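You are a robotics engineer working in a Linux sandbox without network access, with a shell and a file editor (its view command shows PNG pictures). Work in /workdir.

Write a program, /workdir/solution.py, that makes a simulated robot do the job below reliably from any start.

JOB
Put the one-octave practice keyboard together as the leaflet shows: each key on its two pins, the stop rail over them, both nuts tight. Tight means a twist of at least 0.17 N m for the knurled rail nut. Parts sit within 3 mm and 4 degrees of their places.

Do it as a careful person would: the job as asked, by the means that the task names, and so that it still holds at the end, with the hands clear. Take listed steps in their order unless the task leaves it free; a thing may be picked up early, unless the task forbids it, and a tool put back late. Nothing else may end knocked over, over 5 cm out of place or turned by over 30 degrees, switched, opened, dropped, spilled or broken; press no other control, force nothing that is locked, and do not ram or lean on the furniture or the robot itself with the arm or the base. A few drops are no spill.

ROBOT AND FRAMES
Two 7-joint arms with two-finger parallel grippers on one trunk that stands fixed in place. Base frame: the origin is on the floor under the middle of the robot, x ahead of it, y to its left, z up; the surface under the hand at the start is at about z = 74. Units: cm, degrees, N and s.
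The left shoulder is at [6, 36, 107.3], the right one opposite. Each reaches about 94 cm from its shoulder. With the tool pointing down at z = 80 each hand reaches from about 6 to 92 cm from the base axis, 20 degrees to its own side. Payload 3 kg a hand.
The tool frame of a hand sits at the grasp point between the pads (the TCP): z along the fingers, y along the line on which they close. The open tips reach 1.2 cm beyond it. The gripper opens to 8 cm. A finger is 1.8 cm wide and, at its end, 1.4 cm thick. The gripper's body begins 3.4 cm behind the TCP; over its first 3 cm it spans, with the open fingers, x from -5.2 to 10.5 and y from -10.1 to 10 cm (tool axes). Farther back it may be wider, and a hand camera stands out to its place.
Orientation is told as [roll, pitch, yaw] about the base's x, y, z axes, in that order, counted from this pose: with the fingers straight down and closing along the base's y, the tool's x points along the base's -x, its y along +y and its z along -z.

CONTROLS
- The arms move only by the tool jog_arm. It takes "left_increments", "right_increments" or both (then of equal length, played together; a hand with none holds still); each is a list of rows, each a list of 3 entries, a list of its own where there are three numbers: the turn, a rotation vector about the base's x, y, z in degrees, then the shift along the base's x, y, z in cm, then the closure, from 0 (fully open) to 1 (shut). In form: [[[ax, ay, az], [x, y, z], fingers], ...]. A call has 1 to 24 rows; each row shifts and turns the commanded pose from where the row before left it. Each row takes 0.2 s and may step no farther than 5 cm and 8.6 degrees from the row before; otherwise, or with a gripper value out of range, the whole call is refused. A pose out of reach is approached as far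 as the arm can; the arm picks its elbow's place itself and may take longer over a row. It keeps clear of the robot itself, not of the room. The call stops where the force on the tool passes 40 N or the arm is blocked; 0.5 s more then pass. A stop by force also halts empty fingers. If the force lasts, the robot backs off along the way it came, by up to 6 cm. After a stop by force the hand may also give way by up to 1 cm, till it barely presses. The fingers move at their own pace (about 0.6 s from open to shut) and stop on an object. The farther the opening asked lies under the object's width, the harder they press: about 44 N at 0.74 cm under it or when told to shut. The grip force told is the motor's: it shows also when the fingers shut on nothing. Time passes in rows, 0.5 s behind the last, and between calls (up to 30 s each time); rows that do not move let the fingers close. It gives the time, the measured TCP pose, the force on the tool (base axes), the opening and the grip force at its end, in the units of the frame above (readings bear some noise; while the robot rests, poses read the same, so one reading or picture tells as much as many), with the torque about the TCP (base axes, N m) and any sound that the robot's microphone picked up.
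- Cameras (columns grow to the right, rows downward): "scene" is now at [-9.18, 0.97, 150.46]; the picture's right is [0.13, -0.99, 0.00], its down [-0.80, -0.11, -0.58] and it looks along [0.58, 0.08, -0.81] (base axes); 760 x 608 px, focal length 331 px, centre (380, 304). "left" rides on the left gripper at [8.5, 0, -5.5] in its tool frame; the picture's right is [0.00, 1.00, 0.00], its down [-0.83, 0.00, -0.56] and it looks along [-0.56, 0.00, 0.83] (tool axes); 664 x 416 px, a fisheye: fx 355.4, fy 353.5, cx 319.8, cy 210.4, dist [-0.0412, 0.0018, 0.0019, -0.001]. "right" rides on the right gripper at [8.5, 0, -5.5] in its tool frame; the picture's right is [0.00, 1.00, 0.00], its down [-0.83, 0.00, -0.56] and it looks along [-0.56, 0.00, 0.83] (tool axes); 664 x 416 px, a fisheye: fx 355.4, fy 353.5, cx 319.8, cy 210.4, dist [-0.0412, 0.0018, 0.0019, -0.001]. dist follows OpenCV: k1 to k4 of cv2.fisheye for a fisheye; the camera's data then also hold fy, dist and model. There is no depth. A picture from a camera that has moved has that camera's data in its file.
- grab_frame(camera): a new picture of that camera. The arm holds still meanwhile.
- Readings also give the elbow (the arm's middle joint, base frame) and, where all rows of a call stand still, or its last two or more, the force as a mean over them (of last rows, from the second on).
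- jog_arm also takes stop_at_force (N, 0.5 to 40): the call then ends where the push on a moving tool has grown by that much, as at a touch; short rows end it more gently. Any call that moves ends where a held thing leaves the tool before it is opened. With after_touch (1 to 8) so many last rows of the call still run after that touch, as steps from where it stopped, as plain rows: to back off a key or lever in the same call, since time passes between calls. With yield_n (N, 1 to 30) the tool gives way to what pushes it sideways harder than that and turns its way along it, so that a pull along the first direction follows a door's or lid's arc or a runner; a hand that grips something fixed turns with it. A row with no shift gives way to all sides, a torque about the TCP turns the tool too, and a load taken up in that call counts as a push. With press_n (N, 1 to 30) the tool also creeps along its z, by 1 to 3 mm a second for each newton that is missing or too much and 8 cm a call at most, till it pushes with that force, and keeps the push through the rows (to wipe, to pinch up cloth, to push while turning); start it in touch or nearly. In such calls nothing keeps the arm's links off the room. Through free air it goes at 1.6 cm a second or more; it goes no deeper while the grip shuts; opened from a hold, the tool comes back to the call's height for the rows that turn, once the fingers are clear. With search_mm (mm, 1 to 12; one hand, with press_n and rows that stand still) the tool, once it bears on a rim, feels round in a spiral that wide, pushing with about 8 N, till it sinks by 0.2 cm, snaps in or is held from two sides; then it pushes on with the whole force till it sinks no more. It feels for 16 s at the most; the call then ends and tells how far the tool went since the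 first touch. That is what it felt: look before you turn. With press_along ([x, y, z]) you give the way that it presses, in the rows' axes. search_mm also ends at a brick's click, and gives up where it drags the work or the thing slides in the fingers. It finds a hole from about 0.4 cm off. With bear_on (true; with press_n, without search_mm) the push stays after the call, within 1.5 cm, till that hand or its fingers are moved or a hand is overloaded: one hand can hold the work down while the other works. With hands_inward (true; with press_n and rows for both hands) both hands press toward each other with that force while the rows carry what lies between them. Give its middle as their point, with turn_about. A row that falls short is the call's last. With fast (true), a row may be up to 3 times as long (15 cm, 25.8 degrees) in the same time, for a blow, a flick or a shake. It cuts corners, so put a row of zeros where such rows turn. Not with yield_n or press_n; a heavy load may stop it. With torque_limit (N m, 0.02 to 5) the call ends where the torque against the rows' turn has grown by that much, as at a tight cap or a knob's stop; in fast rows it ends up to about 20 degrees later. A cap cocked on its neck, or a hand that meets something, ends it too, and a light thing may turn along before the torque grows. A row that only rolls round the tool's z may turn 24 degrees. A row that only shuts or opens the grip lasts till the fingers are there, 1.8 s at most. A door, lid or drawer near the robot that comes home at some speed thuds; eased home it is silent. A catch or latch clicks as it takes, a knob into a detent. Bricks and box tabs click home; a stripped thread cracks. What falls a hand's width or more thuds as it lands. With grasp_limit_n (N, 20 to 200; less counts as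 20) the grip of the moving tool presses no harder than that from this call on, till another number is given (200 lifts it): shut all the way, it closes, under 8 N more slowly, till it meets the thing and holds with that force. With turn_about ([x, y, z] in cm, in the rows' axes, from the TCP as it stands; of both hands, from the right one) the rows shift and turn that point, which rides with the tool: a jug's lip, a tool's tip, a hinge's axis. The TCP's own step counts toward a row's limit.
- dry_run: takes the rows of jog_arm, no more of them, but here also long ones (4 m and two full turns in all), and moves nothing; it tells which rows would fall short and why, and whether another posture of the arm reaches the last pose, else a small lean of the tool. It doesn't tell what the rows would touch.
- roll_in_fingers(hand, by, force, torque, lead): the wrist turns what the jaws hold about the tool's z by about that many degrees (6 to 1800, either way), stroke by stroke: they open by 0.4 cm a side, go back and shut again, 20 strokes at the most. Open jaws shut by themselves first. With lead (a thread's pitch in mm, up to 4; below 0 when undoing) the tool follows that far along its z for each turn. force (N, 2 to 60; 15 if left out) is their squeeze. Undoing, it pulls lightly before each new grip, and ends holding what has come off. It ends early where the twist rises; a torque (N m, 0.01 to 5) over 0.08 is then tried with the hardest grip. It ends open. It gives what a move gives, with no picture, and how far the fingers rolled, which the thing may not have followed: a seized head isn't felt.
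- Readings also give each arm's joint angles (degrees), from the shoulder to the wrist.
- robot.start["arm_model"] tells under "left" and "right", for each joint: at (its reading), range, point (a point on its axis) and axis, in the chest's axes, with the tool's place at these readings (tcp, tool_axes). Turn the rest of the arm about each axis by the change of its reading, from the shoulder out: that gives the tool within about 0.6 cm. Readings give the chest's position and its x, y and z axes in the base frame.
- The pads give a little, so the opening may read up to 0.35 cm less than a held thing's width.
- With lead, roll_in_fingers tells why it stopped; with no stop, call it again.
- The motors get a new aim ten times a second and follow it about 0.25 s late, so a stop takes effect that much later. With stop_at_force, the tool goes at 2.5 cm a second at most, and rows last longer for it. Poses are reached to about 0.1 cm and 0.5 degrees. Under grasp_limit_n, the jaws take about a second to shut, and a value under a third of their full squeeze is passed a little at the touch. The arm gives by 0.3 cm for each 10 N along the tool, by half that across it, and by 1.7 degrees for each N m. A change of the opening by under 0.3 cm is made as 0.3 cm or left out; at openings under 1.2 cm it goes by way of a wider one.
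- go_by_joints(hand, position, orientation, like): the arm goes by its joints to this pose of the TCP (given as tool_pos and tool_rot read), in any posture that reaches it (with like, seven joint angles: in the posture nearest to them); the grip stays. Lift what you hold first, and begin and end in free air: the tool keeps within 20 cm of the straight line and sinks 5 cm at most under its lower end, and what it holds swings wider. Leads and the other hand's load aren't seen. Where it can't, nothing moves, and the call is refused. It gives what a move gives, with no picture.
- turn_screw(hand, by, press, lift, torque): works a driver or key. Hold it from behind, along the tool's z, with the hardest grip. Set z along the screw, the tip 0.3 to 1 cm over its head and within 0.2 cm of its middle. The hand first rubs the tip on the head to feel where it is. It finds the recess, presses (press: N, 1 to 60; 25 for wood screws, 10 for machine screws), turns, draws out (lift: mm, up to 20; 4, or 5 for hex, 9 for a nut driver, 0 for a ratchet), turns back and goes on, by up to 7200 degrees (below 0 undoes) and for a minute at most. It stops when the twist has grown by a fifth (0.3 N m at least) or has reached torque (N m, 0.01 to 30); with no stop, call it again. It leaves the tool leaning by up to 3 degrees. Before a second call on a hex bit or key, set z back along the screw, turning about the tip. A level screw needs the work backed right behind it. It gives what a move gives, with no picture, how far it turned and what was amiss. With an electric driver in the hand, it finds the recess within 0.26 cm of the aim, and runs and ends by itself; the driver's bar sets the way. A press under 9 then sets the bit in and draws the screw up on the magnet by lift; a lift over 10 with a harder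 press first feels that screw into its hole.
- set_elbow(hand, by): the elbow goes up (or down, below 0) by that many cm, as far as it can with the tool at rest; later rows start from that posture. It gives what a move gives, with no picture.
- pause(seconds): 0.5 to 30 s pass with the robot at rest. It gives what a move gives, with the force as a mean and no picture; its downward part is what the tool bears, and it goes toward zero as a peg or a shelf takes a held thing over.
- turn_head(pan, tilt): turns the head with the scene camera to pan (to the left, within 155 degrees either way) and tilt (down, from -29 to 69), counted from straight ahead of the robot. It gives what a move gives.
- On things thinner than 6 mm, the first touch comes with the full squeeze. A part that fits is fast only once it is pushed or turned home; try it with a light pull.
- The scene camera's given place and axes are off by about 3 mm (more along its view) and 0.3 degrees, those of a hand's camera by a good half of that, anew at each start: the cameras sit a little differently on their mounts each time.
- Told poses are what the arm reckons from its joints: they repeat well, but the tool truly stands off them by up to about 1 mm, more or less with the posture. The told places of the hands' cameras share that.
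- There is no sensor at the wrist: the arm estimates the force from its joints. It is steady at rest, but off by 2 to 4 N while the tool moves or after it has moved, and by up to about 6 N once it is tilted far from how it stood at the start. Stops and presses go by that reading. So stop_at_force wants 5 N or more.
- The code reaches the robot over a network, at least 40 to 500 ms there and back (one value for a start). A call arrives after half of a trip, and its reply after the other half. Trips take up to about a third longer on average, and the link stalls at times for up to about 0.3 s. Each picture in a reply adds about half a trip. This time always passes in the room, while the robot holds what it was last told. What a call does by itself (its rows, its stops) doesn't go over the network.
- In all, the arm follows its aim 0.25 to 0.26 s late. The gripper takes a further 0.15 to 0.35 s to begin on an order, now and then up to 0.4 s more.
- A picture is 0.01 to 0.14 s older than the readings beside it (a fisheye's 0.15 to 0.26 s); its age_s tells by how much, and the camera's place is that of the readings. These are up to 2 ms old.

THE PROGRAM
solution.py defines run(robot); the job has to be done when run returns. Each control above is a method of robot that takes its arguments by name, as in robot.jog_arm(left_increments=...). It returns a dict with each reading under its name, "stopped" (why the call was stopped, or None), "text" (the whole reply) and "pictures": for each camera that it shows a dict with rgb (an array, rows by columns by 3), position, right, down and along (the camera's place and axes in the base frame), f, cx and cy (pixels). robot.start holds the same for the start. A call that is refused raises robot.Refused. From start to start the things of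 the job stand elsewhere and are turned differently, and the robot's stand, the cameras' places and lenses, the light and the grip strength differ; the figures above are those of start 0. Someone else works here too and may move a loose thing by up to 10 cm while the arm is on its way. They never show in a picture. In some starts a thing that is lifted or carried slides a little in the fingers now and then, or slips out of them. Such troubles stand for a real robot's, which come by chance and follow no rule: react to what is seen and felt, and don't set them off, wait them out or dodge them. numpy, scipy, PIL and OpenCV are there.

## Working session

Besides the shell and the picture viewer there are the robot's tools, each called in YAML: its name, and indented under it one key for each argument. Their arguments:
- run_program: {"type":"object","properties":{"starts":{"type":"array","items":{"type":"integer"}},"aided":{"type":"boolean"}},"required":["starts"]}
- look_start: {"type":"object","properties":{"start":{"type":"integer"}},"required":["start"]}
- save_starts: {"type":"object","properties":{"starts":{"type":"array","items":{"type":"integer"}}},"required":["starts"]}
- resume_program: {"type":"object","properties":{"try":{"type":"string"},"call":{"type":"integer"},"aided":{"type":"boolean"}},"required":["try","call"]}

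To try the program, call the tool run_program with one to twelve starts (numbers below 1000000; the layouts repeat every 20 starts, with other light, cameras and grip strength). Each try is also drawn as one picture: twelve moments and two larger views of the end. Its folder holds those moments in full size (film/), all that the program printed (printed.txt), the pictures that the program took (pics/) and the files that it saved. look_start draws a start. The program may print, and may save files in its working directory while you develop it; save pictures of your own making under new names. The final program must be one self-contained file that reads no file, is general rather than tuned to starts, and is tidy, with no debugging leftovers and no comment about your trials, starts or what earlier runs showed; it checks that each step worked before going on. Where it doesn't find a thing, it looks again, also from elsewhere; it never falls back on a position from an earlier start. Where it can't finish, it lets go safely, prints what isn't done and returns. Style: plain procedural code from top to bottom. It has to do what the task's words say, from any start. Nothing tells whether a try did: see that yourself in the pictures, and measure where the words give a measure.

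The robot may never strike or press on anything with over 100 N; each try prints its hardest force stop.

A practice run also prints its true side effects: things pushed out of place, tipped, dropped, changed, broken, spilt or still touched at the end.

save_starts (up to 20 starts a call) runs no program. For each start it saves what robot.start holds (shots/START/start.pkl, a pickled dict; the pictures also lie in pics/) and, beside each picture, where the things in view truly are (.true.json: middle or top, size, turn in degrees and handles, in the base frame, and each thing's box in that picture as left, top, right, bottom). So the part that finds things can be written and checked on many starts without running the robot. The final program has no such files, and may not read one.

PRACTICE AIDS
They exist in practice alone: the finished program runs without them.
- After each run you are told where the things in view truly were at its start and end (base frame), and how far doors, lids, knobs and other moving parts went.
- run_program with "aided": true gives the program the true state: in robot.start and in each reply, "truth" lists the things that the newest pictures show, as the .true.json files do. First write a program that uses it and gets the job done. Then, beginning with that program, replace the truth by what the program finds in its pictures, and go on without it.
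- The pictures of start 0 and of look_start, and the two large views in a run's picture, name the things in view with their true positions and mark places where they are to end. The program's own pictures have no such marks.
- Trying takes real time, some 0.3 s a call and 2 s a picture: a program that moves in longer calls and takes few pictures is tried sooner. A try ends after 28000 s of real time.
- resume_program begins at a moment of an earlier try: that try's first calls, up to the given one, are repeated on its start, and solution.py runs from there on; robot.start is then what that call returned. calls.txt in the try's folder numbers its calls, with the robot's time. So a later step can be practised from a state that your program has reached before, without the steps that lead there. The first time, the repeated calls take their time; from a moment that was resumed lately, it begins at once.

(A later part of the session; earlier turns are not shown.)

```bash
cd /workdir && cat src/a_base.py src/b_survey.py src/c_fit.py
```

```text
"""Assembles the one-octave practice keyboard: twelve keys, the stop rail and two nuts.

The hand cameras find the parts on the table and fit their outlines. Each part is picked up,
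measured again in the fingers, lined up with the frame in one picture, lowered and checked.
Lengths are in cm, angles in degrees, poses are 4 x 4 matrices.
"""
import itertools

import cv2
import numpy as np
from numpy.linalg import inv, norm
from scipy.ndimage import gaussian_filter1d
from scipy.optimize import linear_sum_assignment
from scipy.spatial.transform import Rotation

# ---------------------------------------------------------------- the robot

TABLE = 74.0
SIDE = {'left': 1, 'right': -1}
DOWN = np.diag([-1.0, 1.0, -1.0, 1.0])
TIP = 1.2
OPEN = 8.0

# ---------------------------------------------------------------- the kit
# Frame axes: x to the treble, y to the back, z up from the table.
# A part's origin lies on its top face; a key's is at its balance hole, with y towards the tail.

PITCH = 1.37
BALANCE_Y = 3.11
KEY_BED = 3.2
CHEEK_TOP = 5.2
STUD_X, STUD_Y, STUD_TOP = 9.9, 1.0, 8.05
WHITE_SLOTS = {'C': 0, 'D': 2, 'E': 4, 'F': 5, 'G': 7, 'A': 9, 'B': 11}
DOT_TINTS = {'C': (0.68, 0.11), 'D': (0.5, -0.15), 'E': (0.27, -0.7), 'F': (-0.1, -0.13),
             'G': (-0.35, 0.13), 'A': (0.0, 0.6), 'B': (0.3, 0.55)}
HEIGHT = {'white': 1.8, 'black': 1.7, 'rail': 1.4, 'nut': 1.5, 'frame': 0.0, 'leaflet': 0.0,
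          **{name: 1.8 for name in WHITE_SLOTS}}

state = {}


class Trouble(Exception):
    """A step did not go as planned and has to be taken again."""


# ---------------------------------------------------------------- geometry

def pose(xyz=(0, 0, 0), turn=(0, 0, 0)):
    T = np.eye(4)
    T[:3, :3] = Rotation.from_rotvec(turn, degrees=True).as_matrix()
    T[:3, 3] = xyz
    return T


def nudge(step):
    return pose(step[:3], step[3:6])


def apply(T, points):
    return np.asarray(points, float) @ T[:3, :3].T + T[:3, 3]


def turn_of(T):
    return Rotation.from_matrix(T[:3, :3]).as_rotvec(degrees=True)


def difference(A, B):
    """Shift and turn that lead from A to B, in A's axes."""
    D = inv(A) @ B
    return np.r_[D[:3, 3], turn_of(D)]


def wrap(angle):
    return (angle + 180) % 360 - 180


def yaw_of(T):
    """The angle of the pose's y axis about the vertical, zero along the base's y."""
    return np.degrees(np.arctan2(-T[0, 1], T[1, 1]))


def lying(kind, x, y, yaw):
    return pose((x, y, TABLE + HEIGHT[kind]), (0, 0, yaw))


def head_offset(name):
    """How far the middle of a white key's wide head lies to the treble side of its lever."""
    return (list(WHITE_SLOTS).index(name) - 3) * PITCH * 12 / 7 - (WHITE_SLOTS[name] - 5.5) * PITCH


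def crosses(eye, points, boxes):
    """Which of the lines of sight from the eye to the points pass through a box."""
    d = points - eye
    d = np.where(np.abs(d) < 1e-9, 1e-9, d)
    hidden = np.zeros(len(points), bool)
    for low, high in boxes:
        a, b = (np.array(low) - eye) / d, (np.array(high) - eye) / d
        enter, leave = np.minimum(a, b).max(1), np.maximum(a, b).min(1)
        hidden |= (enter < leave) & (enter < 1) & (leave > 0)
    return hidden


# ---------------------------------------------------------------- pictures

def camera_pose(picture):
    T = np.eye(4)
    u, _, vt = np.linalg.svd(np.column_stack([picture['right'], picture['down'], picture['along']]))
    T[:3, :3] = u @ vt
    T[:3, 3] = picture['position']
    return T


def make_view(picture, hand, gap):
    rgb = np.asarray(picture['rgb'], np.float32)
    r, g, b = rgb[..., 0], rgb[..., 1], rgb[..., 2]
    return dict(picture, rgb=rgb, told=camera_pose(picture), hand=hand, gap=gap,
                channels=np.dstack([(r + 2 * g + b) / 4, 2.5 * (r - g), 1.2 * (b - g)]))


def eye_of(view):
    """The camera's true pose: the told one, corrected for how it sits on its mount."""
    return view['told'] @ state['mount'][view['hand']]


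def pixels(view, points):
    """Where points in the camera's axes appear in its fisheye picture."""
    x, y, z = points[..., 0], points[..., 1], points[..., 2]
    r = np.hypot(x, y) + 1e-12
    t = np.arctan2(r, z)
    k, t2 = view['dist'], t * t
    s = t * (1 + t2 * (k[0] + t2 * (k[1] + t2 * (k[2] + t2 * k[3])))) / r
    return np.stack([view['cx'] + view['f'] * s * x, view['cy'] + view['fy'] * s * y], -1)


def in_sight(view, points):
    """Which points in the camera's axes lie inside the picture and not behind the gripper."""
    uv = pixels(view, points)
    height, width = view['rgb'].shape[:2]
    inside = ((uv[:, 0] > 8) & (uv[:, 0] < width - 9) & (uv[:, 1] > 6) & (uv[:, 1] < height - 7)
              & (norm(uv - (view['cx'], view['cy']), axis=1) < view['f']))
    boxes = [((-2.6, -10.5, -10), (2.6, 10.5, -3.1))]
    for side in (1, -1):
        for x, near, far, top, end in ((1.15, -0.05, 1.7, -1.0, 1.45), (1.3, 0.3, 2.3, -1.8, -0.5),
                                       (1.3, 0.9, 3.0, -3.4, -1.3)):
            ys = sorted((side * (view['gap'] / 2 + near), side * (view['gap'] / 2 + far)))
            boxes.append(((-x, ys[0], top), (x, ys[1], end)))
    lens = state['lens'][view['hand']]
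    inside[inside] = ~crosses(lens[:3, 3], apply(lens, points[inside]), boxes)
    return inside


def sample(image, uv):
    flat = np.asarray(uv, np.float32).reshape(-1, uv.shape[-2], 2)
    values = cv2.remap(image, flat, None, cv2.INTER_LINEAR, borderMode=cv2.BORDER_REPLICATE)
    return values.reshape(uv.shape[:-1] + (-1,))


# ---------------------------------------------------------------- finding things on the table

MAP_ORIGIN = np.array([20.0, -78.0])
MAP_SHAPE = (270, 468)
MAP_SCALE = 3
LEVELS = (0.0, 1.7, 2.9, 5.2)


def tints(rgb):
    """Log brightness, redness and blueness."""
    log = np.log(rgb + 4)
    return np.stack([log[..., 1], log[..., 0] - log[..., 1], log[..., 2] - log[..., 1]], -1)


def ramp(value, zero, one):
    return np.clip((value - zero) / (one - zero), 0, 1)


def table_tint(tint, weight):
    """The green table's own tint around each cell of one picture's map."""
    middle = tint[weight > 0.25 * weight.max()]
    typical = np.median(middle[middle[:, 1] < np.percentile(middle[:, 1], 30)], axis=0)
    bare = (weight > 0) & (np.abs(tint - typical) < (0.45, 0.07, 0.12)).all(-1)
    bare = bare.astype(np.float32)[..., None]
    share = cv2.GaussianBlur(bare, (0, 0), 6 * MAP_SCALE)[..., None]
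    return (cv2.GaussianBlur(tint * bare, (0, 0), 6 * MAP_SCALE) + 0.02 * typical) / (share + 0.02)


def map_table(views):
    """Maps of the table from above, one for each level, in tints relative to the bare table."""
    cells = MAP_ORIGIN + np.indices(MAP_SHAPE).reshape(2, -1).T / MAP_SCALE
    sums = {level: np.zeros(MAP_SHAPE + (4,), np.float32) for level in LEVELS}
    for view in views:
        eye, picture = eye_of(view), tints(view['rgb'])
        view['table'] = None
        for level in LEVELS:
            points = apply(inv(eye), np.c_[cells, np.full(len(cells), TABLE + level)])
            weight = in_sight(view, points) * ((eye[2, 3] - TABLE) / norm(points, axis=1)) ** 12
            weight = weight.reshape(MAP_SHAPE)
            tint = sample(picture, pixels(view, points).reshape(MAP_SHAPE + (2,)))
            if view['table'] is None:
                view['table'] = table_tint(tint, weight)
            sums[level] += weight[..., None] * np.dstack([tint - view['table'], np.ones(MAP_SHAPE)])
    return {level: np.where(s[..., 3:] > 2e-3, s[..., :3] / (s[..., 3:] + 1e-12), np.nan)
            for level, s in sums.items()}


def classify(maps):
    """For each material and level, how much each cell looks like it."""
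    classes = {}
    for level, tint in maps.items():
        light, red, blue = tint[..., 0], tint[..., 1], tint[..., 2]
        green = ramp(red, 0.13, 0.06) * ramp(light, 0.4, 0.25)
        white = ramp(light, 0.3, 0.5) * ramp(blue, -0.1, -0.02)
        yellow = ramp(light, -0.05, 0.15) * ramp(red, 0.12, 0.2) * ramp(blue, -0.04, -0.12)
        brown = ramp(red, 0.08, 0.16) * (1 - yellow) * ramp(light, 0.6, 0.4)
        dark = ramp(red, 0.04, 0.12) * ramp(light, 0.1, -0.15)
        pale = ramp(light, 0.0, 0.2) * ramp(red, 0.02, 0.07) * ramp(red, 0.26, 0.19)
        brass = ramp(red, 0.08, 0.16) * ramp(blue, -0.18, -0.28)
        for name, share in dict(green=green, white=white, yellow=yellow, brown=brown, dark=dark,
                                pale=pale, brass=brass).items():
            classes[name, level] = np.nan_to_num(share).astype(np.float32)
            classes['not ' + name, level] = 1 - classes[name, level]
    return classes


def spots(xs, ys):
    return np.array(list(itertools.product(xs, ys)), float)


def ring(radius, count):
    angles = np.arange(count) * 2 * np.pi / count
    return radius * np.c_[np.cos(angles), np.sin(angles)]


def template(kind):
    """Groups of spots on and around a thing, each with the material and level to be seen there."""
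    span = np.linspace
    lever = [('yellow', 1.7, spots((-0.25, 0.25), span(1, 9.6, 7))),
             ('yellow', 1.7, spots((0,), (-2.2, -1.2))),
             ('not yellow', 1.7, spots((-0.25, 0.25), (10.8, 11.3))),
             ('not yellow', 1.7, spots((-1.2, 1.2), span(-2, 9.6, 5)))]
    if state['fitted']:
        inside = [('white', 5.2, spots((-7.5,), (-11, -8, -5, -2))), ('yellow', 5.2, spots((-7.5,), (5, 8, 11)))]
    else:
        inside = [('green', 1.7, spots(span(-6, 6, 5), (-10.8, -9, -7, -5))),
                  ('brown', 1.7, spots(span(-6, 6, 5), (-3.2, -0.5, 6, 9)))]
    return {
        'white': lever + [('white', 1.7, spots((-0.25, 0.25), span(-3.5, -11.5, 6))),
                          ('not white', 1.7, spots((-1.2, 1.2), span(-3.5, -9.5, 4)))],
        'black': lever + [('dark', 2.9, spots((-0.2, 0.2), span(-4, -9.6, 5))),
                          ('not yellow', 1.7, spots((0,), (-3.6, -4.4))),
                          ('not dark', 2.9, spots((-2.2, 0, 2.2), (-12.6,)))],
        'rail': [('brown', 1.7, spots((-0.4, 0.4), span(-10.8, 10.8, 9))),
                 ('brown', 1.7, spots((0,), (-10.8, 10.8))),
                 ('green', 0.0, spots((-1.9, 1.9), span(-10, 10, 7))),
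                 ('not brown', 1.7, spots((-0.4, 0.4), (-12.3, 12.3)))],
        'nut': [('brass', 1.7, ring(0.8, 10)), ('not brass', 1.7, ring(1.9, 12)),
                ('not yellow', 1.7, ring(1.9, 12))],
        'frame': [('brown', 5.2, spots((-10.7, -9.1), span(-13.2, 13.2, 8))),
                  ('brown', 5.2, spots((9.1, 10.7), span(-13.2, 13.2, 8))),
                  ('not brown', 5.2, spots((-10, 10), (-15.8, 15.8))),
                  ('not brown', 5.2, spots((-13.2, 13.2), span(-12, 12, 7)))] + inside,
        'leaflet': [('pale', 0.0, spots(span(-19.5, 19.5, 21), (0.5, 1.0))),
                    ('green', 0.0, spots(span(-19.5, 19.5, 14), (-0.7,))),
                    ('pale', 2.9, spots(span(-19.5, 19.5, 21), (1.7,))),
                    ('pale', 1.7, spots((-20, 20), (1.0,))),
                    ('not pale', 1.7, spots((-22, 22), (0.6,)))]}[kind]


def best_matches(classes, kind, anchors, count, apart):
    """The best places (score, x, y, yaw) for a thing, tried at the anchor cells in all turns."""
    cells, groups = np.argwhere(anchors), template(kind)
    best, best_yaw = np.zeros(len(cells)), np.zeros(len(cells))
    turns = {'nut': [0], 'rail': range(0, 180, 2), 'leaflet': range(-130, -49)}.get(kind, range(0, 360, 2))
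    padded = {(name, level): np.pad(classes[name, level], 80) for name, level, _ in groups}
    width = MAP_SHAPE[1] + 160
    index = (cells + 80) @ (width, 1)
    for yaw in turns:
        turn = pose(turn=(0, 0, yaw))[:2, :2]
        live, score = np.arange(len(cells)), np.ones(len(cells))
        for name, level, where in groups:
            offsets = np.rint(where @ turn.T * MAP_SCALE).astype(int) @ (width, 1)
            score = score * (0.15 + 0.85 * padded[name, level].take(index[live, None] + offsets).mean(1))
            better = score > np.maximum(best[live], 0.15)
            live, score = live[better], score[better]
        best[live], best_yaw[live] = score, yaw
    matches, places = [], MAP_ORIGIN + cells / MAP_SCALE
    while len(matches) < count and best.any():
        i = best.argmax()
        matches.append((best[i], *places[i], best_yaw[i]))
        best[norm(places - places[i], axis=1) < apart] = 0
    return matches


# ---------------------------------------------------------------- fitting outlines

# Across an edge, going outward: which channels change, and whether the sign is known.
BRIGHT = (-1, 0, 0, 1)
DARK = (1, 0, 0, 1)
GREEN_FELT = (0, 1, 0, 1)
RED_FELT = (0, -1, 0, 1)
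ANY = (1, 1, 1, 0)


def line(start, end, outward, look, rim=False, step=0.3):
    """Rows of point, direction, outward, look and whether it only shows as a silhouette."""
    count = max(3, int(norm(np.subtract(end, start)) / step) + 1)
    along = np.subtract(end, start) / norm(np.subtract(end, start))
    return [[*point, *along, *outward, *look, rim] for point in np.linspace(start, end, count)]


def circle(centre, radius, look, count):
    return [[centre[0] + radius * c, centre[1] + radius * s, centre[2], -s, c, 0, c, s, 0, *look, False]
            for c, s in ring(1, count)]


def sides(half, start, end, z, look, middle=0.0, rim=False, step=0.3):
    return [row for s in (-1, 1) for row in
            line((middle + s * half, start, z), (middle + s * half, end, z), (s, 0, 0), look, rim, step)]


def across(left, right, y, z, facing, look, rim=False, step=0.12):
    return line((left, y, z), (right, y, z), (0, facing, 0), look, rim, step)


def outline(kind):
    """The edges of a thing that show in a picture."""
    if kind == 'nut':
        return np.array(circle((0, 0, 0), 1.25, BRIGHT, 36) + circle((0, 0, 0), 0.3, DARK, 12))
    if kind == 'rail':
        rows = sides(0.85, -11, 11, 0, ANY, rim=True)
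        for s in (-1, 1):
            rows += across(-0.6, 0.6, 11.4 * s, 0, s, ANY, True) + circle((0, STUD_X * s, 0), 0.36, ANY, 14)
        return np.array(rows)
    if kind == 'frame':
        rows = sides(11.347, -13.6, 13.6, 5.11, ANY, rim=True, step=0.45)
        rows += sides(8.34, -11, -4.7, 2.09, GREEN_FELT, step=0.45)
        rows += sides(8.34, 11.2, 12.4, 3.18, GREEN_FELT, step=0.45)
        for left, right in ((-11, -8.9), (8.9, 11)):
            rows += across(left, right, 14.04, 5.11, 1, ANY, True, 0.2)
            rows += across(left, right, -14.0, 5.11, -1, ANY, True, 0.2)
        for front, back, z, look in ((-11.465, -4.18, 2.09, GREEN_FELT), (2.71, 3.51, 3.18, RED_FELT),
                                     (10.79, 12.8, 3.18, GREEN_FELT)):
            rows += across(-7.8, 7.8, front, z, -1, look, True, 0.45)
            rows += across(-7.8, 7.8, back, z, 1, look, True, 0.45)
        return np.array(rows)
    rows = across(-0.4, 0.4, 10.2, 0, 1, BRIGHT)
    rows += across(-0.12, 0.12, -0.32, 0, -1, DARK, step=0.04) + across(-0.12, 0.12, 0.32, 0, 1, DARK, step=0.04)
    if kind == 'black':
        return np.array(rows + sides(0.6, -2.4, 9.9, 0, BRIGHT))
    rows += sides(0.61, -10.4, 9.9, 0, BRIGHT) + across(-0.4, 0.4, -2.8, 0, 1, BRIGHT)
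    if kind in WHITE_SLOTS:
        middle = head_offset(kind)
        rows += sides(1.1, -15.5, -11.1, 0, BRIGHT, middle)
        rows += across(middle - 0.85, middle + 0.85, -15.8, 0, -1, BRIGHT, step=0.2)
    return np.array(rows)


def stud_edges(eye):
    """The sides of the two studs as they stand out from where the eye is."""
    rows = []
    for x, side in itertools.product((-STUD_X, STUD_X), (-1, 1)):
        outward = np.cross((0, 0, side), eye - (x, STUD_Y, 0))
        outward /= norm(outward)
        foot = (x, STUD_Y, 0) + 0.3 * outward
        rows += line(foot + (0, 0, 5.5), foot + (0, 0, 7.7), outward, ANY, step=0.2)
    return rows


def body(kind):
    """The boxes that a thing is made of."""
    if kind == 'nut':
        return [((-1.25, -1.25, -1.5), (1.25, 1.25, 0))]
    if kind == 'rail':
        return [((-0.85, -11.4, -1.4), (0.85, 11.4, 0))]
    if kind == 'frame':
        boxes = [((8.4, -14.05, 0), (11.35, 14.05, 5.1)), ((-11.35, -14.05, 0), (-8.4, 14.05, 5.1)),
                 ((-8.4, -14, 0), (8.4, -13, 3.1))]
        return boxes + [((x - 0.3, STUD_Y - 0.3, 5), (x + 0.3, STUD_Y + 0.3, STUD_TOP)) for x in (-STUD_X, STUD_X)]
    if kind == 'black':
        return [((-0.6, -10.6, -1.7), (0.6, 10.2, 0)), ((-0.57, -10.4, 0), (0.57, -2.8, 1.2))]
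    middle = head_offset(kind) if kind in WHITE_SLOTS else 0.0
    return [((-0.61, -10.8, -1.8), (0.61, 10.2, 0)), ((middle - 1.1, -15.8, -1.8), (middle + 1.1, -10.8, 0))]


def seen_edges(view, edges, T, kind, covers):
    """The edge rows that the view can show, with the thing at T in the camera's axes."""
    eye = inv(T)[:3, 3]
    if kind == 'frame':
        edges = np.vstack([edges, stud_edges(eye)])
    points, outward = edges[:, :3], edges[:, 6:9]
    seen = in_sight(view, apply(T, points))
    seen &= (edges[:, 13] == 0) | (((eye - points) * outward).sum(1) < 0.05 * (eye[2] - points[:, 2]))
    seen &= ~crosses(eye, points + (0, 0, 0.1) + 0.15 * (eye - points) / norm(eye - points, axis=1)[:, None],
                     body(kind)[:3])
    for cover, place in covers:
        local = inv(place) @ eye_of(view) @ T
        boxes = [(np.subtract(low, (0.12, 0.12, 0)), np.add(high, (0.12, 0.12, 0))) for low, high in body(cover)]
        seen &= ~crosses(apply(local, eye), apply(local, points), boxes)
    return edges[seen]


def find_edges(view, edges, T, reach):
    """Searches across each edge for the sharpest step: its pixel, normal and strength."""
    uv = pixels(view, apply(T, edges[:, :3]))
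    along = pixels(view, apply(T, edges[:, :3] + 0.02 * edges[:, 3:6])) - uv
    along /= norm(along, axis=1)[:, None] + 1e-12
    normal = np.c_[-along[:, 1], along[:, 0]]
    outward = pixels(view, apply(T, edges[:, :3] + 0.02 * edges[:, 6:9])) - uv
    normal *= np.sign((normal * outward).sum(1))[:, None]
    steps = np.arange(-reach - 2, reach + 2.01, 0.5)
    grid = (uv[:, None, None] + steps[:, None, None] * normal[:, None, None]
            + np.array([-1.5, 0, 1.5])[:, None] * along[:, None, None])
    profile = sample(view['channels'], grid.reshape(len(uv), -1, 2)).reshape(len(uv), len(steps), 3, 3).mean(2)
    slope = 2 * gaussian_filter1d(profile, 1.6, axis=1, order=1) * edges[:, None, 9:12]
    strength = np.where(edges[:, 12:13] > 0, np.maximum(slope.sum(2), 0), norm(slope, axis=2))
    score = strength / (gaussian_filter1d(profile[..., 0], 3, axis=1) + 20) * np.exp(-0.5 * (steps / reach) ** 2)
    score[:, 1:-1] *= strength[:, 1:-1] >= np.maximum(strength[:, :-2], strength[:, 2:])
    best, rows = score[:, 4:-4].argmax(1) + 4, np.arange(len(uv))
    before, peak, after = (strength[rows, best + k] for k in (-1, 0, 1))
    offset = steps[best] + 0.5 * np.clip((after - before) / (2 * np.maximum(2 * peak - before - after, 1e-6)), -1, 1)
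    return uv + offset[:, None] * normal, normal, peak * (score[rows, best] > 0)


def adjust(kind, views, place, spread, reaches, covers=()):
    """Fits the numbers x, of prior spread about zero, so that place(x, i) puts the outline on view i.

    Returns x and the share of the edges that were met, of those along or across, whichever is less.
    """
    edges, spread = outline(kind), np.asarray(spread, float)
    x, met = np.zeros(len(spread)), []
    for reach in reaches:
        normal_matrix, gradient, met = np.diag(spread ** -2), x / spread ** 2, []
        for i, view in enumerate(views):
            T = place(x, i)
            seen = seen_edges(view, edges, T, kind, covers)
            if len(seen) < 6:
                continue
            found, normal, strength = find_edges(view, seen, T, reach)
            misses = np.array([((pixels(view, apply(place(x + step, i), seen[:, :3])) - found) * normal).sum(1)
                               for step in np.vstack([0 * x, 1e-3 * np.eye(len(x))])])
            miss, slopes = misses[0], (misses[1:] - misses[0]) / 1e-3
            weight = ramp(strength, 1.5, 5.5) / (1 + (miss / (reach / 3)) ** 2) / 1.5 ** 2
            normal_matrix += (slopes * weight) @ slopes.T
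            gradient = gradient + slopes @ (weight * miss)
            met.append(np.c_[np.abs(seen[:, 4]) > 0.7, (strength > 2) & (np.abs(miss) < 1.3)])
        x = x - np.linalg.solve(normal_matrix, gradient)
    met = np.vstack(met + [np.zeros((0, 2), bool)])
    return x, min(met[met[:, 0] == lengthwise, 1].sum() / max(6, (met[:, 0] == lengthwise).sum())
                  for lengthwise in (True, False))


def fit(kind, view, base, spread, reach, inner=np.eye(4), covers=()):
    """The pose base @ small move @ inner that fits the view, and how well it does."""
    camera = inv(eye_of(view)) @ base
    reaches = [r for r in (20, 14, 10, 7, 5) if r <= reach] + [4, 3, 2, 2]
    x, quality = adjust(kind, [view], lambda x, i: camera @ nudge(x) @ inner, spread, reaches, covers)
    return base @ nudge(x) @ inner, quality
```

```bash
cd /workdir && cat src/d_locate.py src/e_move.py src/f_plan.py
```

```text
# ---------------------------------------------------------------- the survey

ON_TABLE = (0.7, 0.7, 0.03, 0.05, 0.05, 2.5)


def best_view(views, T, points):
    """The view that shows most of these points of a thing, from nearest by."""
    def merit(view):
        seen = apply(inv(eye_of(view)) @ T, points)
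        return in_sight(view, seen).mean() - 0.01 * norm(seen, axis=1).mean()
    return max(views, key=merit)


def blot(mask, T, boxes, margin):
    """Marks a thing's footprint in a map."""
    for low, high in boxes:
        corners = spots((low[0] - margin, high[0] + margin), (low[1] - margin, high[1] + margin))
        cells = (apply(T, np.c_[corners, np.zeros(4)])[:, :2] - MAP_ORIGIN) * MAP_SCALE
        cv2.fillConvexPoly(mask, np.rint(cells[[0, 1, 3, 2], ::-1]).astype(np.int32), 1)


def near(share, cells):
    return cv2.dilate(share, np.ones((2 * cells + 1, 2 * cells + 1))) > 0.5


def name_white_keys(keys, views, names):
    """Gives each white key the name whose dot is most like its own."""
    costs = np.zeros((len(keys), len(names)))
    for i, key in enumerate(keys):
        view = best_view(views, key['pose'], [(0, y, 0) for y in (-15, -14, -13, -8, -3, 0)])
        T = fit('white', view, key['pose'], ON_TABLE, 5)[0]
        cell = np.clip(np.rint((T[:2, 3] - MAP_ORIGIN) * MAP_SCALE).astype(int), 0, np.subtract(MAP_SHAPE, 1))
        for j, name in enumerate(names):
            dot = np.c_[ring(0.65, 16) + (head_offset(name), -13.8), np.zeros(16)]
            tint = tints(sample(view['rgb'], pixels(view, apply(inv(eye_of(view)) @ T, dot))))
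            costs[i, j] = norm(np.median(tint - view['table'][tuple(cell)], axis=0)[1:] - DOT_TINTS[name])
    print(costs.round(2)) if state.get('verbose') else None
    for i, j in zip(*linear_sum_assignment(costs)):
        keys[i]['kind'] = names[j]


def read_table(views, wanted):
    """Finds the frame, the leaflet and the wanted kinds of loose part in the views."""
    classes = classify(map_table(views))
    found, taken = {'parts': []}, np.zeros(MAP_SHAPE, np.uint8)
    coarse = (np.indices(MAP_SHAPE) % 2 == 0).all(0)
    for kind, anchors, least in (('frame', near(classes['brown', 1.7], 0) & coarse, 0.4),
                                 ('leaflet', near(classes['pale', 0.0], 1) & near(classes['green', 0.0], 1), 0.45)):
        for score, *place in best_matches(classes, kind, anchors, 1, 8):
            if score > least:
                found[kind] = lying(kind, *place)
    if 'frame' in found:
        blot(taken, found['frame'], [((-11.4, -14.1), (11.4, 14.1))], 0)
    if 'leaflet' in found:
        blot(taken, found['leaflet'], [((-21, 0), (21, 40))], 0)
    names = [name for name in WHITE_SLOTS if name in wanted]
    for kind, count, anchors in (('white', len(names), near(classes['yellow', 1.7], 2)),
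                                 ('black', wanted.count('black'), near(classes['yellow', 1.7], 2)),
                                 ('rail', wanted.count('rail'), near(classes['brown', 1.7], 0)),
                                 ('nut', wanted.count('nut'), near(classes['brass', 1.7], 2))):
        for score, *place in best_matches(classes, kind, anchors & (taken == 0), count + 4, 1.5) if count else []:
            T = lying(kind, *place)
            cell = np.rint((np.array(place[:2]) - MAP_ORIGIN) * MAP_SCALE).astype(int)
            if count == 0 or score < 0.45 or taken[tuple(cell)]:
                continue
            T, quality = fit(kind, best_view(views, T, outline(kind)[::5, :3]), T, ON_TABLE, 7)
            print(kind, '%.2f %.2f' % (score, quality), end='; ') if state.get('verbose') else None
            if quality > 0.3:
                found['parts'].append({'kind': kind, 'pose': T})
                blot(taken, T, body(kind), 0.3)
                count -= 1
    name_white_keys([part for part in found['parts'] if part['kind'] == 'white'], views, names)
    return found


# ---------------------------------------------------------------- moving the arms

SHOULDER_HEIGHT = 107.3
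ARM_REACH = 70.3
WRIST_RANGE = (-197, 107)
TRAVEL_HEIGHT = TABLE + 11.0


def call(control, **arguments):
    state['reply'] = getattr(state['robot'], control)(**arguments)
    return state['reply']


def tool(hand):
    T = np.eye(4)
    T[:3, :3] = Rotation.from_euler('xyz', state['reply'][hand + '_tool_rot'], degrees=True).as_matrix()
    T[:3, 3] = state['reply'][hand + '_tool_pos']
    return T @ DOWN


def gap(hand):
    return state['reply'][hand + '_finger_gap']


def look(hand):
    return make_view(state['robot'].grab_frame(camera=hand)['pictures'][hand], hand, gap(hand))


def tool_in(view):
    """The tool's pose when the picture was taken."""
    return view['told'] @ inv(state['lens'][view['hand']])


def hand_pose(xyz, heading=0.0, pitch=0.0):
    return pose(xyz, (0, 0, heading)) @ pose(turn=(0, pitch, 0)) @ DOWN


def camera_at(hand, xyz, heading=0.0, pitch=0.0):
    """The tool pose that puts the hand's camera at a point."""
    return hand_pose(xyz, heading, pitch) @ pose(-state['lens'][hand][:3, 3])


def raised(T, by):
    return pose((0, 0, by)) @ T


def wrist_offset(hand, T):
    """From the shoulder to where the forearm meets the tool's axis."""
    return apply(T, (0, 0, -21.0)) - (6.0, 36.0 * SIDE[hand], SHOULDER_HEIGHT)


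def bearing(hand, T):
    offset = wrist_offset(hand, T)
    return np.degrees(np.arctan2(offset[1], offset[0]))


def wrist_angle(hand, T):
    """The last joint's angle at this tool pose."""
    middle = np.mean(WRIST_RANGE)
    return middle + wrap(SIDE[hand] * (yaw_of(T) - bearing(hand, T)) - middle)


def heading_of(hand, T):
    """The tool's yaw, counted on through the wrist's whole range."""
    return bearing(hand, T) + SIDE[hand] * wrist_angle(hand, T)


def spare_reach(hand, T):
    """How much farther than this pose the arm could stretch; below zero where it cannot get there."""
    offset = wrist_offset(hand, T)
    axial = offset @ T[:3, 2]
    stretch = np.hypot(axial, np.sqrt(offset @ offset - axial ** 2) - 8.8)
    return ARM_REACH - stretch if WRIST_RANGE[0] < wrist_angle(hand, T) < WRIST_RANGE[1] else -9.0


def line_of_poses(hand, start, end, step=4.0):
    """Poses from start to end that turn the way the wrist can."""
    first, last = heading_of(hand, start), heading_of(hand, end)
    tilt = pose(turn=(0, 0, -first)) @ start
    tilting = turn_of(pose(turn=(0, 0, -last)) @ end @ inv(tilt))
    count = int(max(norm(end[:3, 3] - start[:3, 3]) / step, np.hypot(last - first, norm(tilting)) / 7.5)) + 1
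    poses = []
    for t in np.linspace(0, 1, count + 1):
        T = pose(turn=(0, 0, first + t * (last - first))) @ pose(turn=t * tilting) @ tilt
        T[:3, 3] = start[:3, 3] + t * (end[:3, 3] - start[:3, 3])
        poses.append(T)
    return poses


def rows_through(hand, targets, step):
    rows, closure = [], 1 - state['opening'][hand] / OPEN
    for start, end in zip([tool(hand)] + targets, targets):
        poses = line_of_poses(hand, start, end, step)
        rows += [[turn_of(B @ inv(A)).tolist(), (B - A)[:3, 3].tolist(), closure] for A, B in zip(poses, poses[1:])]
    return rows + [[[0, 0, 0], [0, 0, 0], closure]]


def move(hand, *targets, step=4.0, touch=None):
    """Moves through the poses. With touch (N) it tells whether it got there untouched."""
    rows = rows_through(hand, list(targets), step)
    for first in range(0, len(rows), 24):
        arguments = {hand + '_increments': rows[first:first + 24]}
        if touch:
            arguments['stop_at_force'] = touch
        stopped = call('jog_arm', **arguments)['stopped']
        note('STOP', stopped) if stopped else None
        if stopped and touch:
            return False
        if stopped:
            raise Trouble(f'the {hand} arm was stopped: {stopped}')
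    if norm(tool(hand)[:3, 3] - targets[-1][:3, 3]) > 1.0:
        raise Trouble(f'the {hand} arm fell short')
    return True


def set_fingers(hand, opening):
    state['opening'][hand] = opening
    call('jog_arm', **{hand + '_increments': [[[0, 0, 0], [0, 0, 0], 1 - opening / OPEN]] * 5})


def park(hand):
    home = hand_pose((35, 58 * SIDE[hand], 108))
    if norm(tool(hand)[:3, 3] - home[:3, 3]) > 2:
        state['opening'][hand] = OPEN
        travel(hand, home)


def other(hand):
    return 'left' if hand == 'right' else 'right'


# ---------------------------------------------------------------- keeping clear

def hand_boxes(opening):
    """The hand as boxes in the tool's axes; each reaches far back, which covers the way in."""
    boxes = [((-2.2, -10.2, -20), (2.2, 10.2, -3.3)), ((-3.3, -10.3, -20), (3.3, 10.3, -5.0)),
             ((-5.4, -3, -20), (10.6, 3, -3.5)), ((-7, -7, -30), (7, 7, -12))]
    for above_tip, thickness in ((0, 1.43), (1.7, 1.65), (2.0, 1.9), (2.3, 2.15), (2.7, 2.4), (3.1, 2.62)):
        for side in (1, -1):
            ys = sorted((side * opening / 2, side * (opening / 2 + thickness)))
            boxes.append(((-0.95, ys[0], -20), (0.95, ys[1], TIP - above_tip)))
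    return np.array(boxes)


def top_points(kind, T):
    """Points along the upper edges of a thing."""
    if kind == 'leaflet':
        across_up = spots(np.arange(-21.5, 21.6, 1), np.arange(0, 31, 1.5))
        front = np.c_[across_up[:, 0], across_up[:, 1] * 0.5, across_up[:, 1] * 0.866]
        return apply(T, np.vstack([front, front * (1, -1, 1) + (0, 31, 0)]))
    points = []
    for low, high in body(kind):
        xs, ys = (np.linspace(low[i], high[i], int((high[i] - low[i]) / 0.6) + 2) for i in (0, 1))
        points += [(x, y, high[2]) for x, y in np.vstack([spots(xs, ys[[0, -1]]), spots(xs[[0, -1]], ys)])]
    return apply(T, points)


def obstacles(but=None):
    things = [('frame', state['frame']), ('leaflet', state['leaflet'])] + seated()
    things += [(part['kind'], part['pose']) for part in state['parts'] if part is not but]
    return np.vstack([top_points(kind, T) for kind, T in things])


def seated():
    return [(kind, state['frame'] @ T) for kind, T in state['fitted']]


def clearance(boxes, T, points):
    """The least distance from the points to the boxes at T, up to 3 cm."""
    boxes, local = np.asarray(boxes, float), apply(inv(T), points)
    local = local[((local > boxes[:, 0].min(0) - 3) & (local < boxes[:, 1].max(0) + 3)).all(1)]
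    outside = np.maximum(boxes[:, 0] - local[:, None], local[:, None] - boxes[:, 1])
    return (norm(np.maximum(outside, 0), axis=2) + np.minimum(outside.max(2), 0)).min(initial=3.0)


def lowest(boxes, T):
    corners = [corner for low, high in boxes for corner in itertools.product(*zip(low, high))]
    return apply(T, corners)[:, 2].min()


def travel(hand, goal, load=None):
    """Goes up, over and down to the goal, and does its turning where the leaflet leaves room."""
    start, boxes = tool(hand), hand_boxes(state['opening'][hand])
    leaflet = top_points('leaflet', state['leaflet']) if 'leaflet' in state else np.zeros((0, 3))
    ends = [raised(T, max(0, TRAVEL_HEIGHT - T[2, 3])) for T in (start, goal)]
    routes = []
    for back in (0, 6, 12, 18, 24):
        route = [pose((-np.clip(T[0, 3] - 38, 0, back), 0, 0)) @ T for T in ends]
        route = [ends[0], *route, ends[1]]
        poses = [T for A, B in zip(route, route[1:]) for T in line_of_poses(hand, A, B)[1:]]
        room = min(clearance(boxes, T, leaflet) for T in poses)
        if load:
            room = min([room] + [clearance(body(load['kind']), T @ load['held'], leaflet) for T in poses])
        routes.append((min(room, 2.0) - 0.01 * back, route))
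        if room > 2:
            break
    route = [start] + max(routes, key=lambda entry: entry[0])[1]
    move(hand, *[B for A, B in zip(route, route[1:]) if norm(A - B) > 0.05 and norm(B - goal) > 0.05], goal)


# ---------------------------------------------------------------- choosing a grip

WIDTH = {'black': 1.2, 'rail': 1.7, 'nut': 2.5, **{name: 1.22 for name in WHITE_SLOTS}}


def grip_pose(grip, rolled=True):
    """The tool's pose in the part's axes. A rolled grip rights the part as the fingers close."""
    return (pose((0, grip['along'], -grip['depth']), (0, 0, grip['spin']))
            @ pose(turn=(grip['roll'] * rolled, 0, 0)) @ pose(turn=(0, grip['pitch'], 0))
            @ DOWN @ pose((0, 0, -TIP)))


def grips(kind):
    """The ways to take a part, the plainest first."""
    if kind == 'nut':
        places = [(0, spin, 0) for spin in range(0, 360, 15)]
    elif kind == 'rail':
        places = [(-s * along, 90 * s, abs(along - 4)) for s in (1, -1) for along in (3.5, 4, 5, 6)]
    else:
        places = [(along, spin, 0.4 * abs(along - 3.5) + 5 * (spin < 0))
                  for along in (1.8, 2.6, 3.5, 4.5, 5.5, 6.5, 7.5) for spin in (90, -90)]
    leans = [(0, 0, 0)] + [(0, s * a, 1 + a / 4) for s in (1, -1) for a in (8, 15, 22, 30)]
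    leans += [(s * a, 0, 1 + a / 3) for s in (1, -1) for a in (6, 10, 13, 16, 20)]
    options = [dict(along=along, spin=spin, roll=roll, pitch=pitch, depth=depth, opening=WIDTH[kind] + play,
                    cost=cost + more + 8 * (0.95 - depth) + 2 * (1 - play))
               for along, spin, cost in places for roll, pitch, more in leans
               for depth in (0.95, 0.75) for play in (1.0, 0.55)]
    return sorted(options, key=lambda grip: grip['cost'])


def grip_penalty(hand, grip, T, points):
    """How poor the grip is for a part that lies at T; infinite where it won't do."""
    at = T @ grip_pose(grip)
    reach = min(spare_reach(hand, at), spare_reach(hand, raised(at, 9)))
    if reach < 0:
        return np.inf
    boxes = hand_boxes(grip['opening'])
    room = min(clearance(boxes, at, points), lowest(boxes, at) - TABLE + 0.2)
    return 25 * max(0.45 - room, 0) + 50 * max(0.1 - room, 0) + max(1.5 - reach, 0) if room > -0.15 else np.inf


def seats(kind, where):
    """The poses in the frame's axes that the part may end in."""
    if kind == 'nut':
        return [pose((STUD_X * where, STUD_Y, CHEEK_TOP + 1.4 + 1.5), (0, 0, spin)) for spin in range(0, 360, 30)]
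    if kind == 'rail':
        return [pose((0, STUD_Y, CHEEK_TOP + 1.4), (0, 0, -90))]
    return [pose(((where - 5.5) * PITCH, BALANCE_Y, KEY_BED + HEIGHT[kind]))]


def seat_for(hand, kind, where, grip):
    """The seat that this grip can bring the part to, or None."""
    if kind == 'nut' and (grip['roll'] or grip['pitch'] or grip['depth'] < 0.9):
        return None
    options = []
    for seat in seats(kind, where):
        at = state['frame'] @ seat @ grip_pose(grip, False)
        if min(spare_reach(hand, raised(at, by)) for by in (0, 6)) > 0.5:
            options.append((abs(wrist_angle(hand, at) + 45), seat))
    return min(options, key=lambda option: option[0])[1] if options else None


def best_grip(hand, kind, T, points, allowed):
    """The cheapest allowed grip on a part at T, with its cost."""
    best, best_cost = None, np.inf
    for grip in grips(kind):
        if grip['cost'] >= best_cost:
            break
        cost = grip['cost'] + grip_penalty(hand, grip, T, points)
        if kind == 'nut':
            cost += abs(wrist_angle(hand, T @ grip_pose(grip)) + 45) / 200
        if cost < best_cost and allowed(grip):
            best, best_cost = grip, cost
    return best_cost, best


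def direct_plans(part, where, T, points):
    """For each hand, the best grip that takes the part from T straight to its seat."""
    plans = []
    for hand in SIDE:
        cost, grip = best_grip(hand, part['kind'], T, points, lambda g: seat_for(hand, part['kind'], where, g) is not None)
        if grip:
            plans.append(dict(part=part, hand=hand, grip=grip, rest=None, cost=cost - 0.05 * SIDE[hand] * T[1, 3]))
    return plans


def resting_places(part, points):
    """Free places among the things on the table, the roomiest and most central first."""
    kind, hull = part['kind'], state['table']
    flat = points[points[:, 2] < TABLE + 12] * (1, 1, 0)
    places = []
    for x, y in spots(np.arange(36, 80, 3), np.arange(-54, 55, 3)):
        for yaw in (0,) if kind == 'nut' else (-90, 0, 90, 180):
            T = lying(kind, x, y, yaw_of(state['frame']) + 90 + yaw)
            ends = apply(T, [corner for box in body(kind) for corner in box])
            if all(cv2.pointPolygonTest(hull, (float(p[0]), float(p[1])), False) > 0 for p in ends):
                room = clearance(body(kind), T, flat + (0, 0, TABLE + 0.5))
                if room > 2.5:
                    places.append((np.hypot(x - 52, y) / 10 + (yaw != -90) - 2 * room, T))
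    return [T for _, T in sorted(places, key=lambda place: place[0])]


def plan_by_way_of_the_table(part, where, points):
    """A grip that brings the part to a free place from where it can be taken to its seat."""
    kind, plans = part['kind'], []
    for rest in resting_places(part, points)[:40]:
        onward = min((plan['cost'] for plan in direct_plans(part, where, rest, points)), default=np.inf)
        if onward > 4:
            continue
        for hand in SIDE:
            def fits(grip):
                return grip_penalty(hand, dict(grip, roll=0), rest, points) < 3
            cost, grip = best_grip(hand, kind, part['pose'], points, fits)
            if grip:
                plans.append(dict(part=part, hand=hand, grip=grip, rest=rest, cost=cost + 10))
        if plans:
            break
    return plans


def make_plan(kind, where):
    """Chooses which part to take, with which hand and grip."""
    parts = [part for part in state['parts'] if part['kind'] == kind]
    plans = [plan for part in parts for plan in direct_plans(part, where, part['pose'], obstacles(part))]
    if min((plan['cost'] for plan in plans), default=np.inf) > 14:
        plans += [plan for part in parts for plan in plan_by_way_of_the_table(part, where, obstacles(part))]
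    if not plans:
        raise Trouble(f'no way to take the {kind}')
    return min(plans, key=lambda plan: plan['cost'])
```

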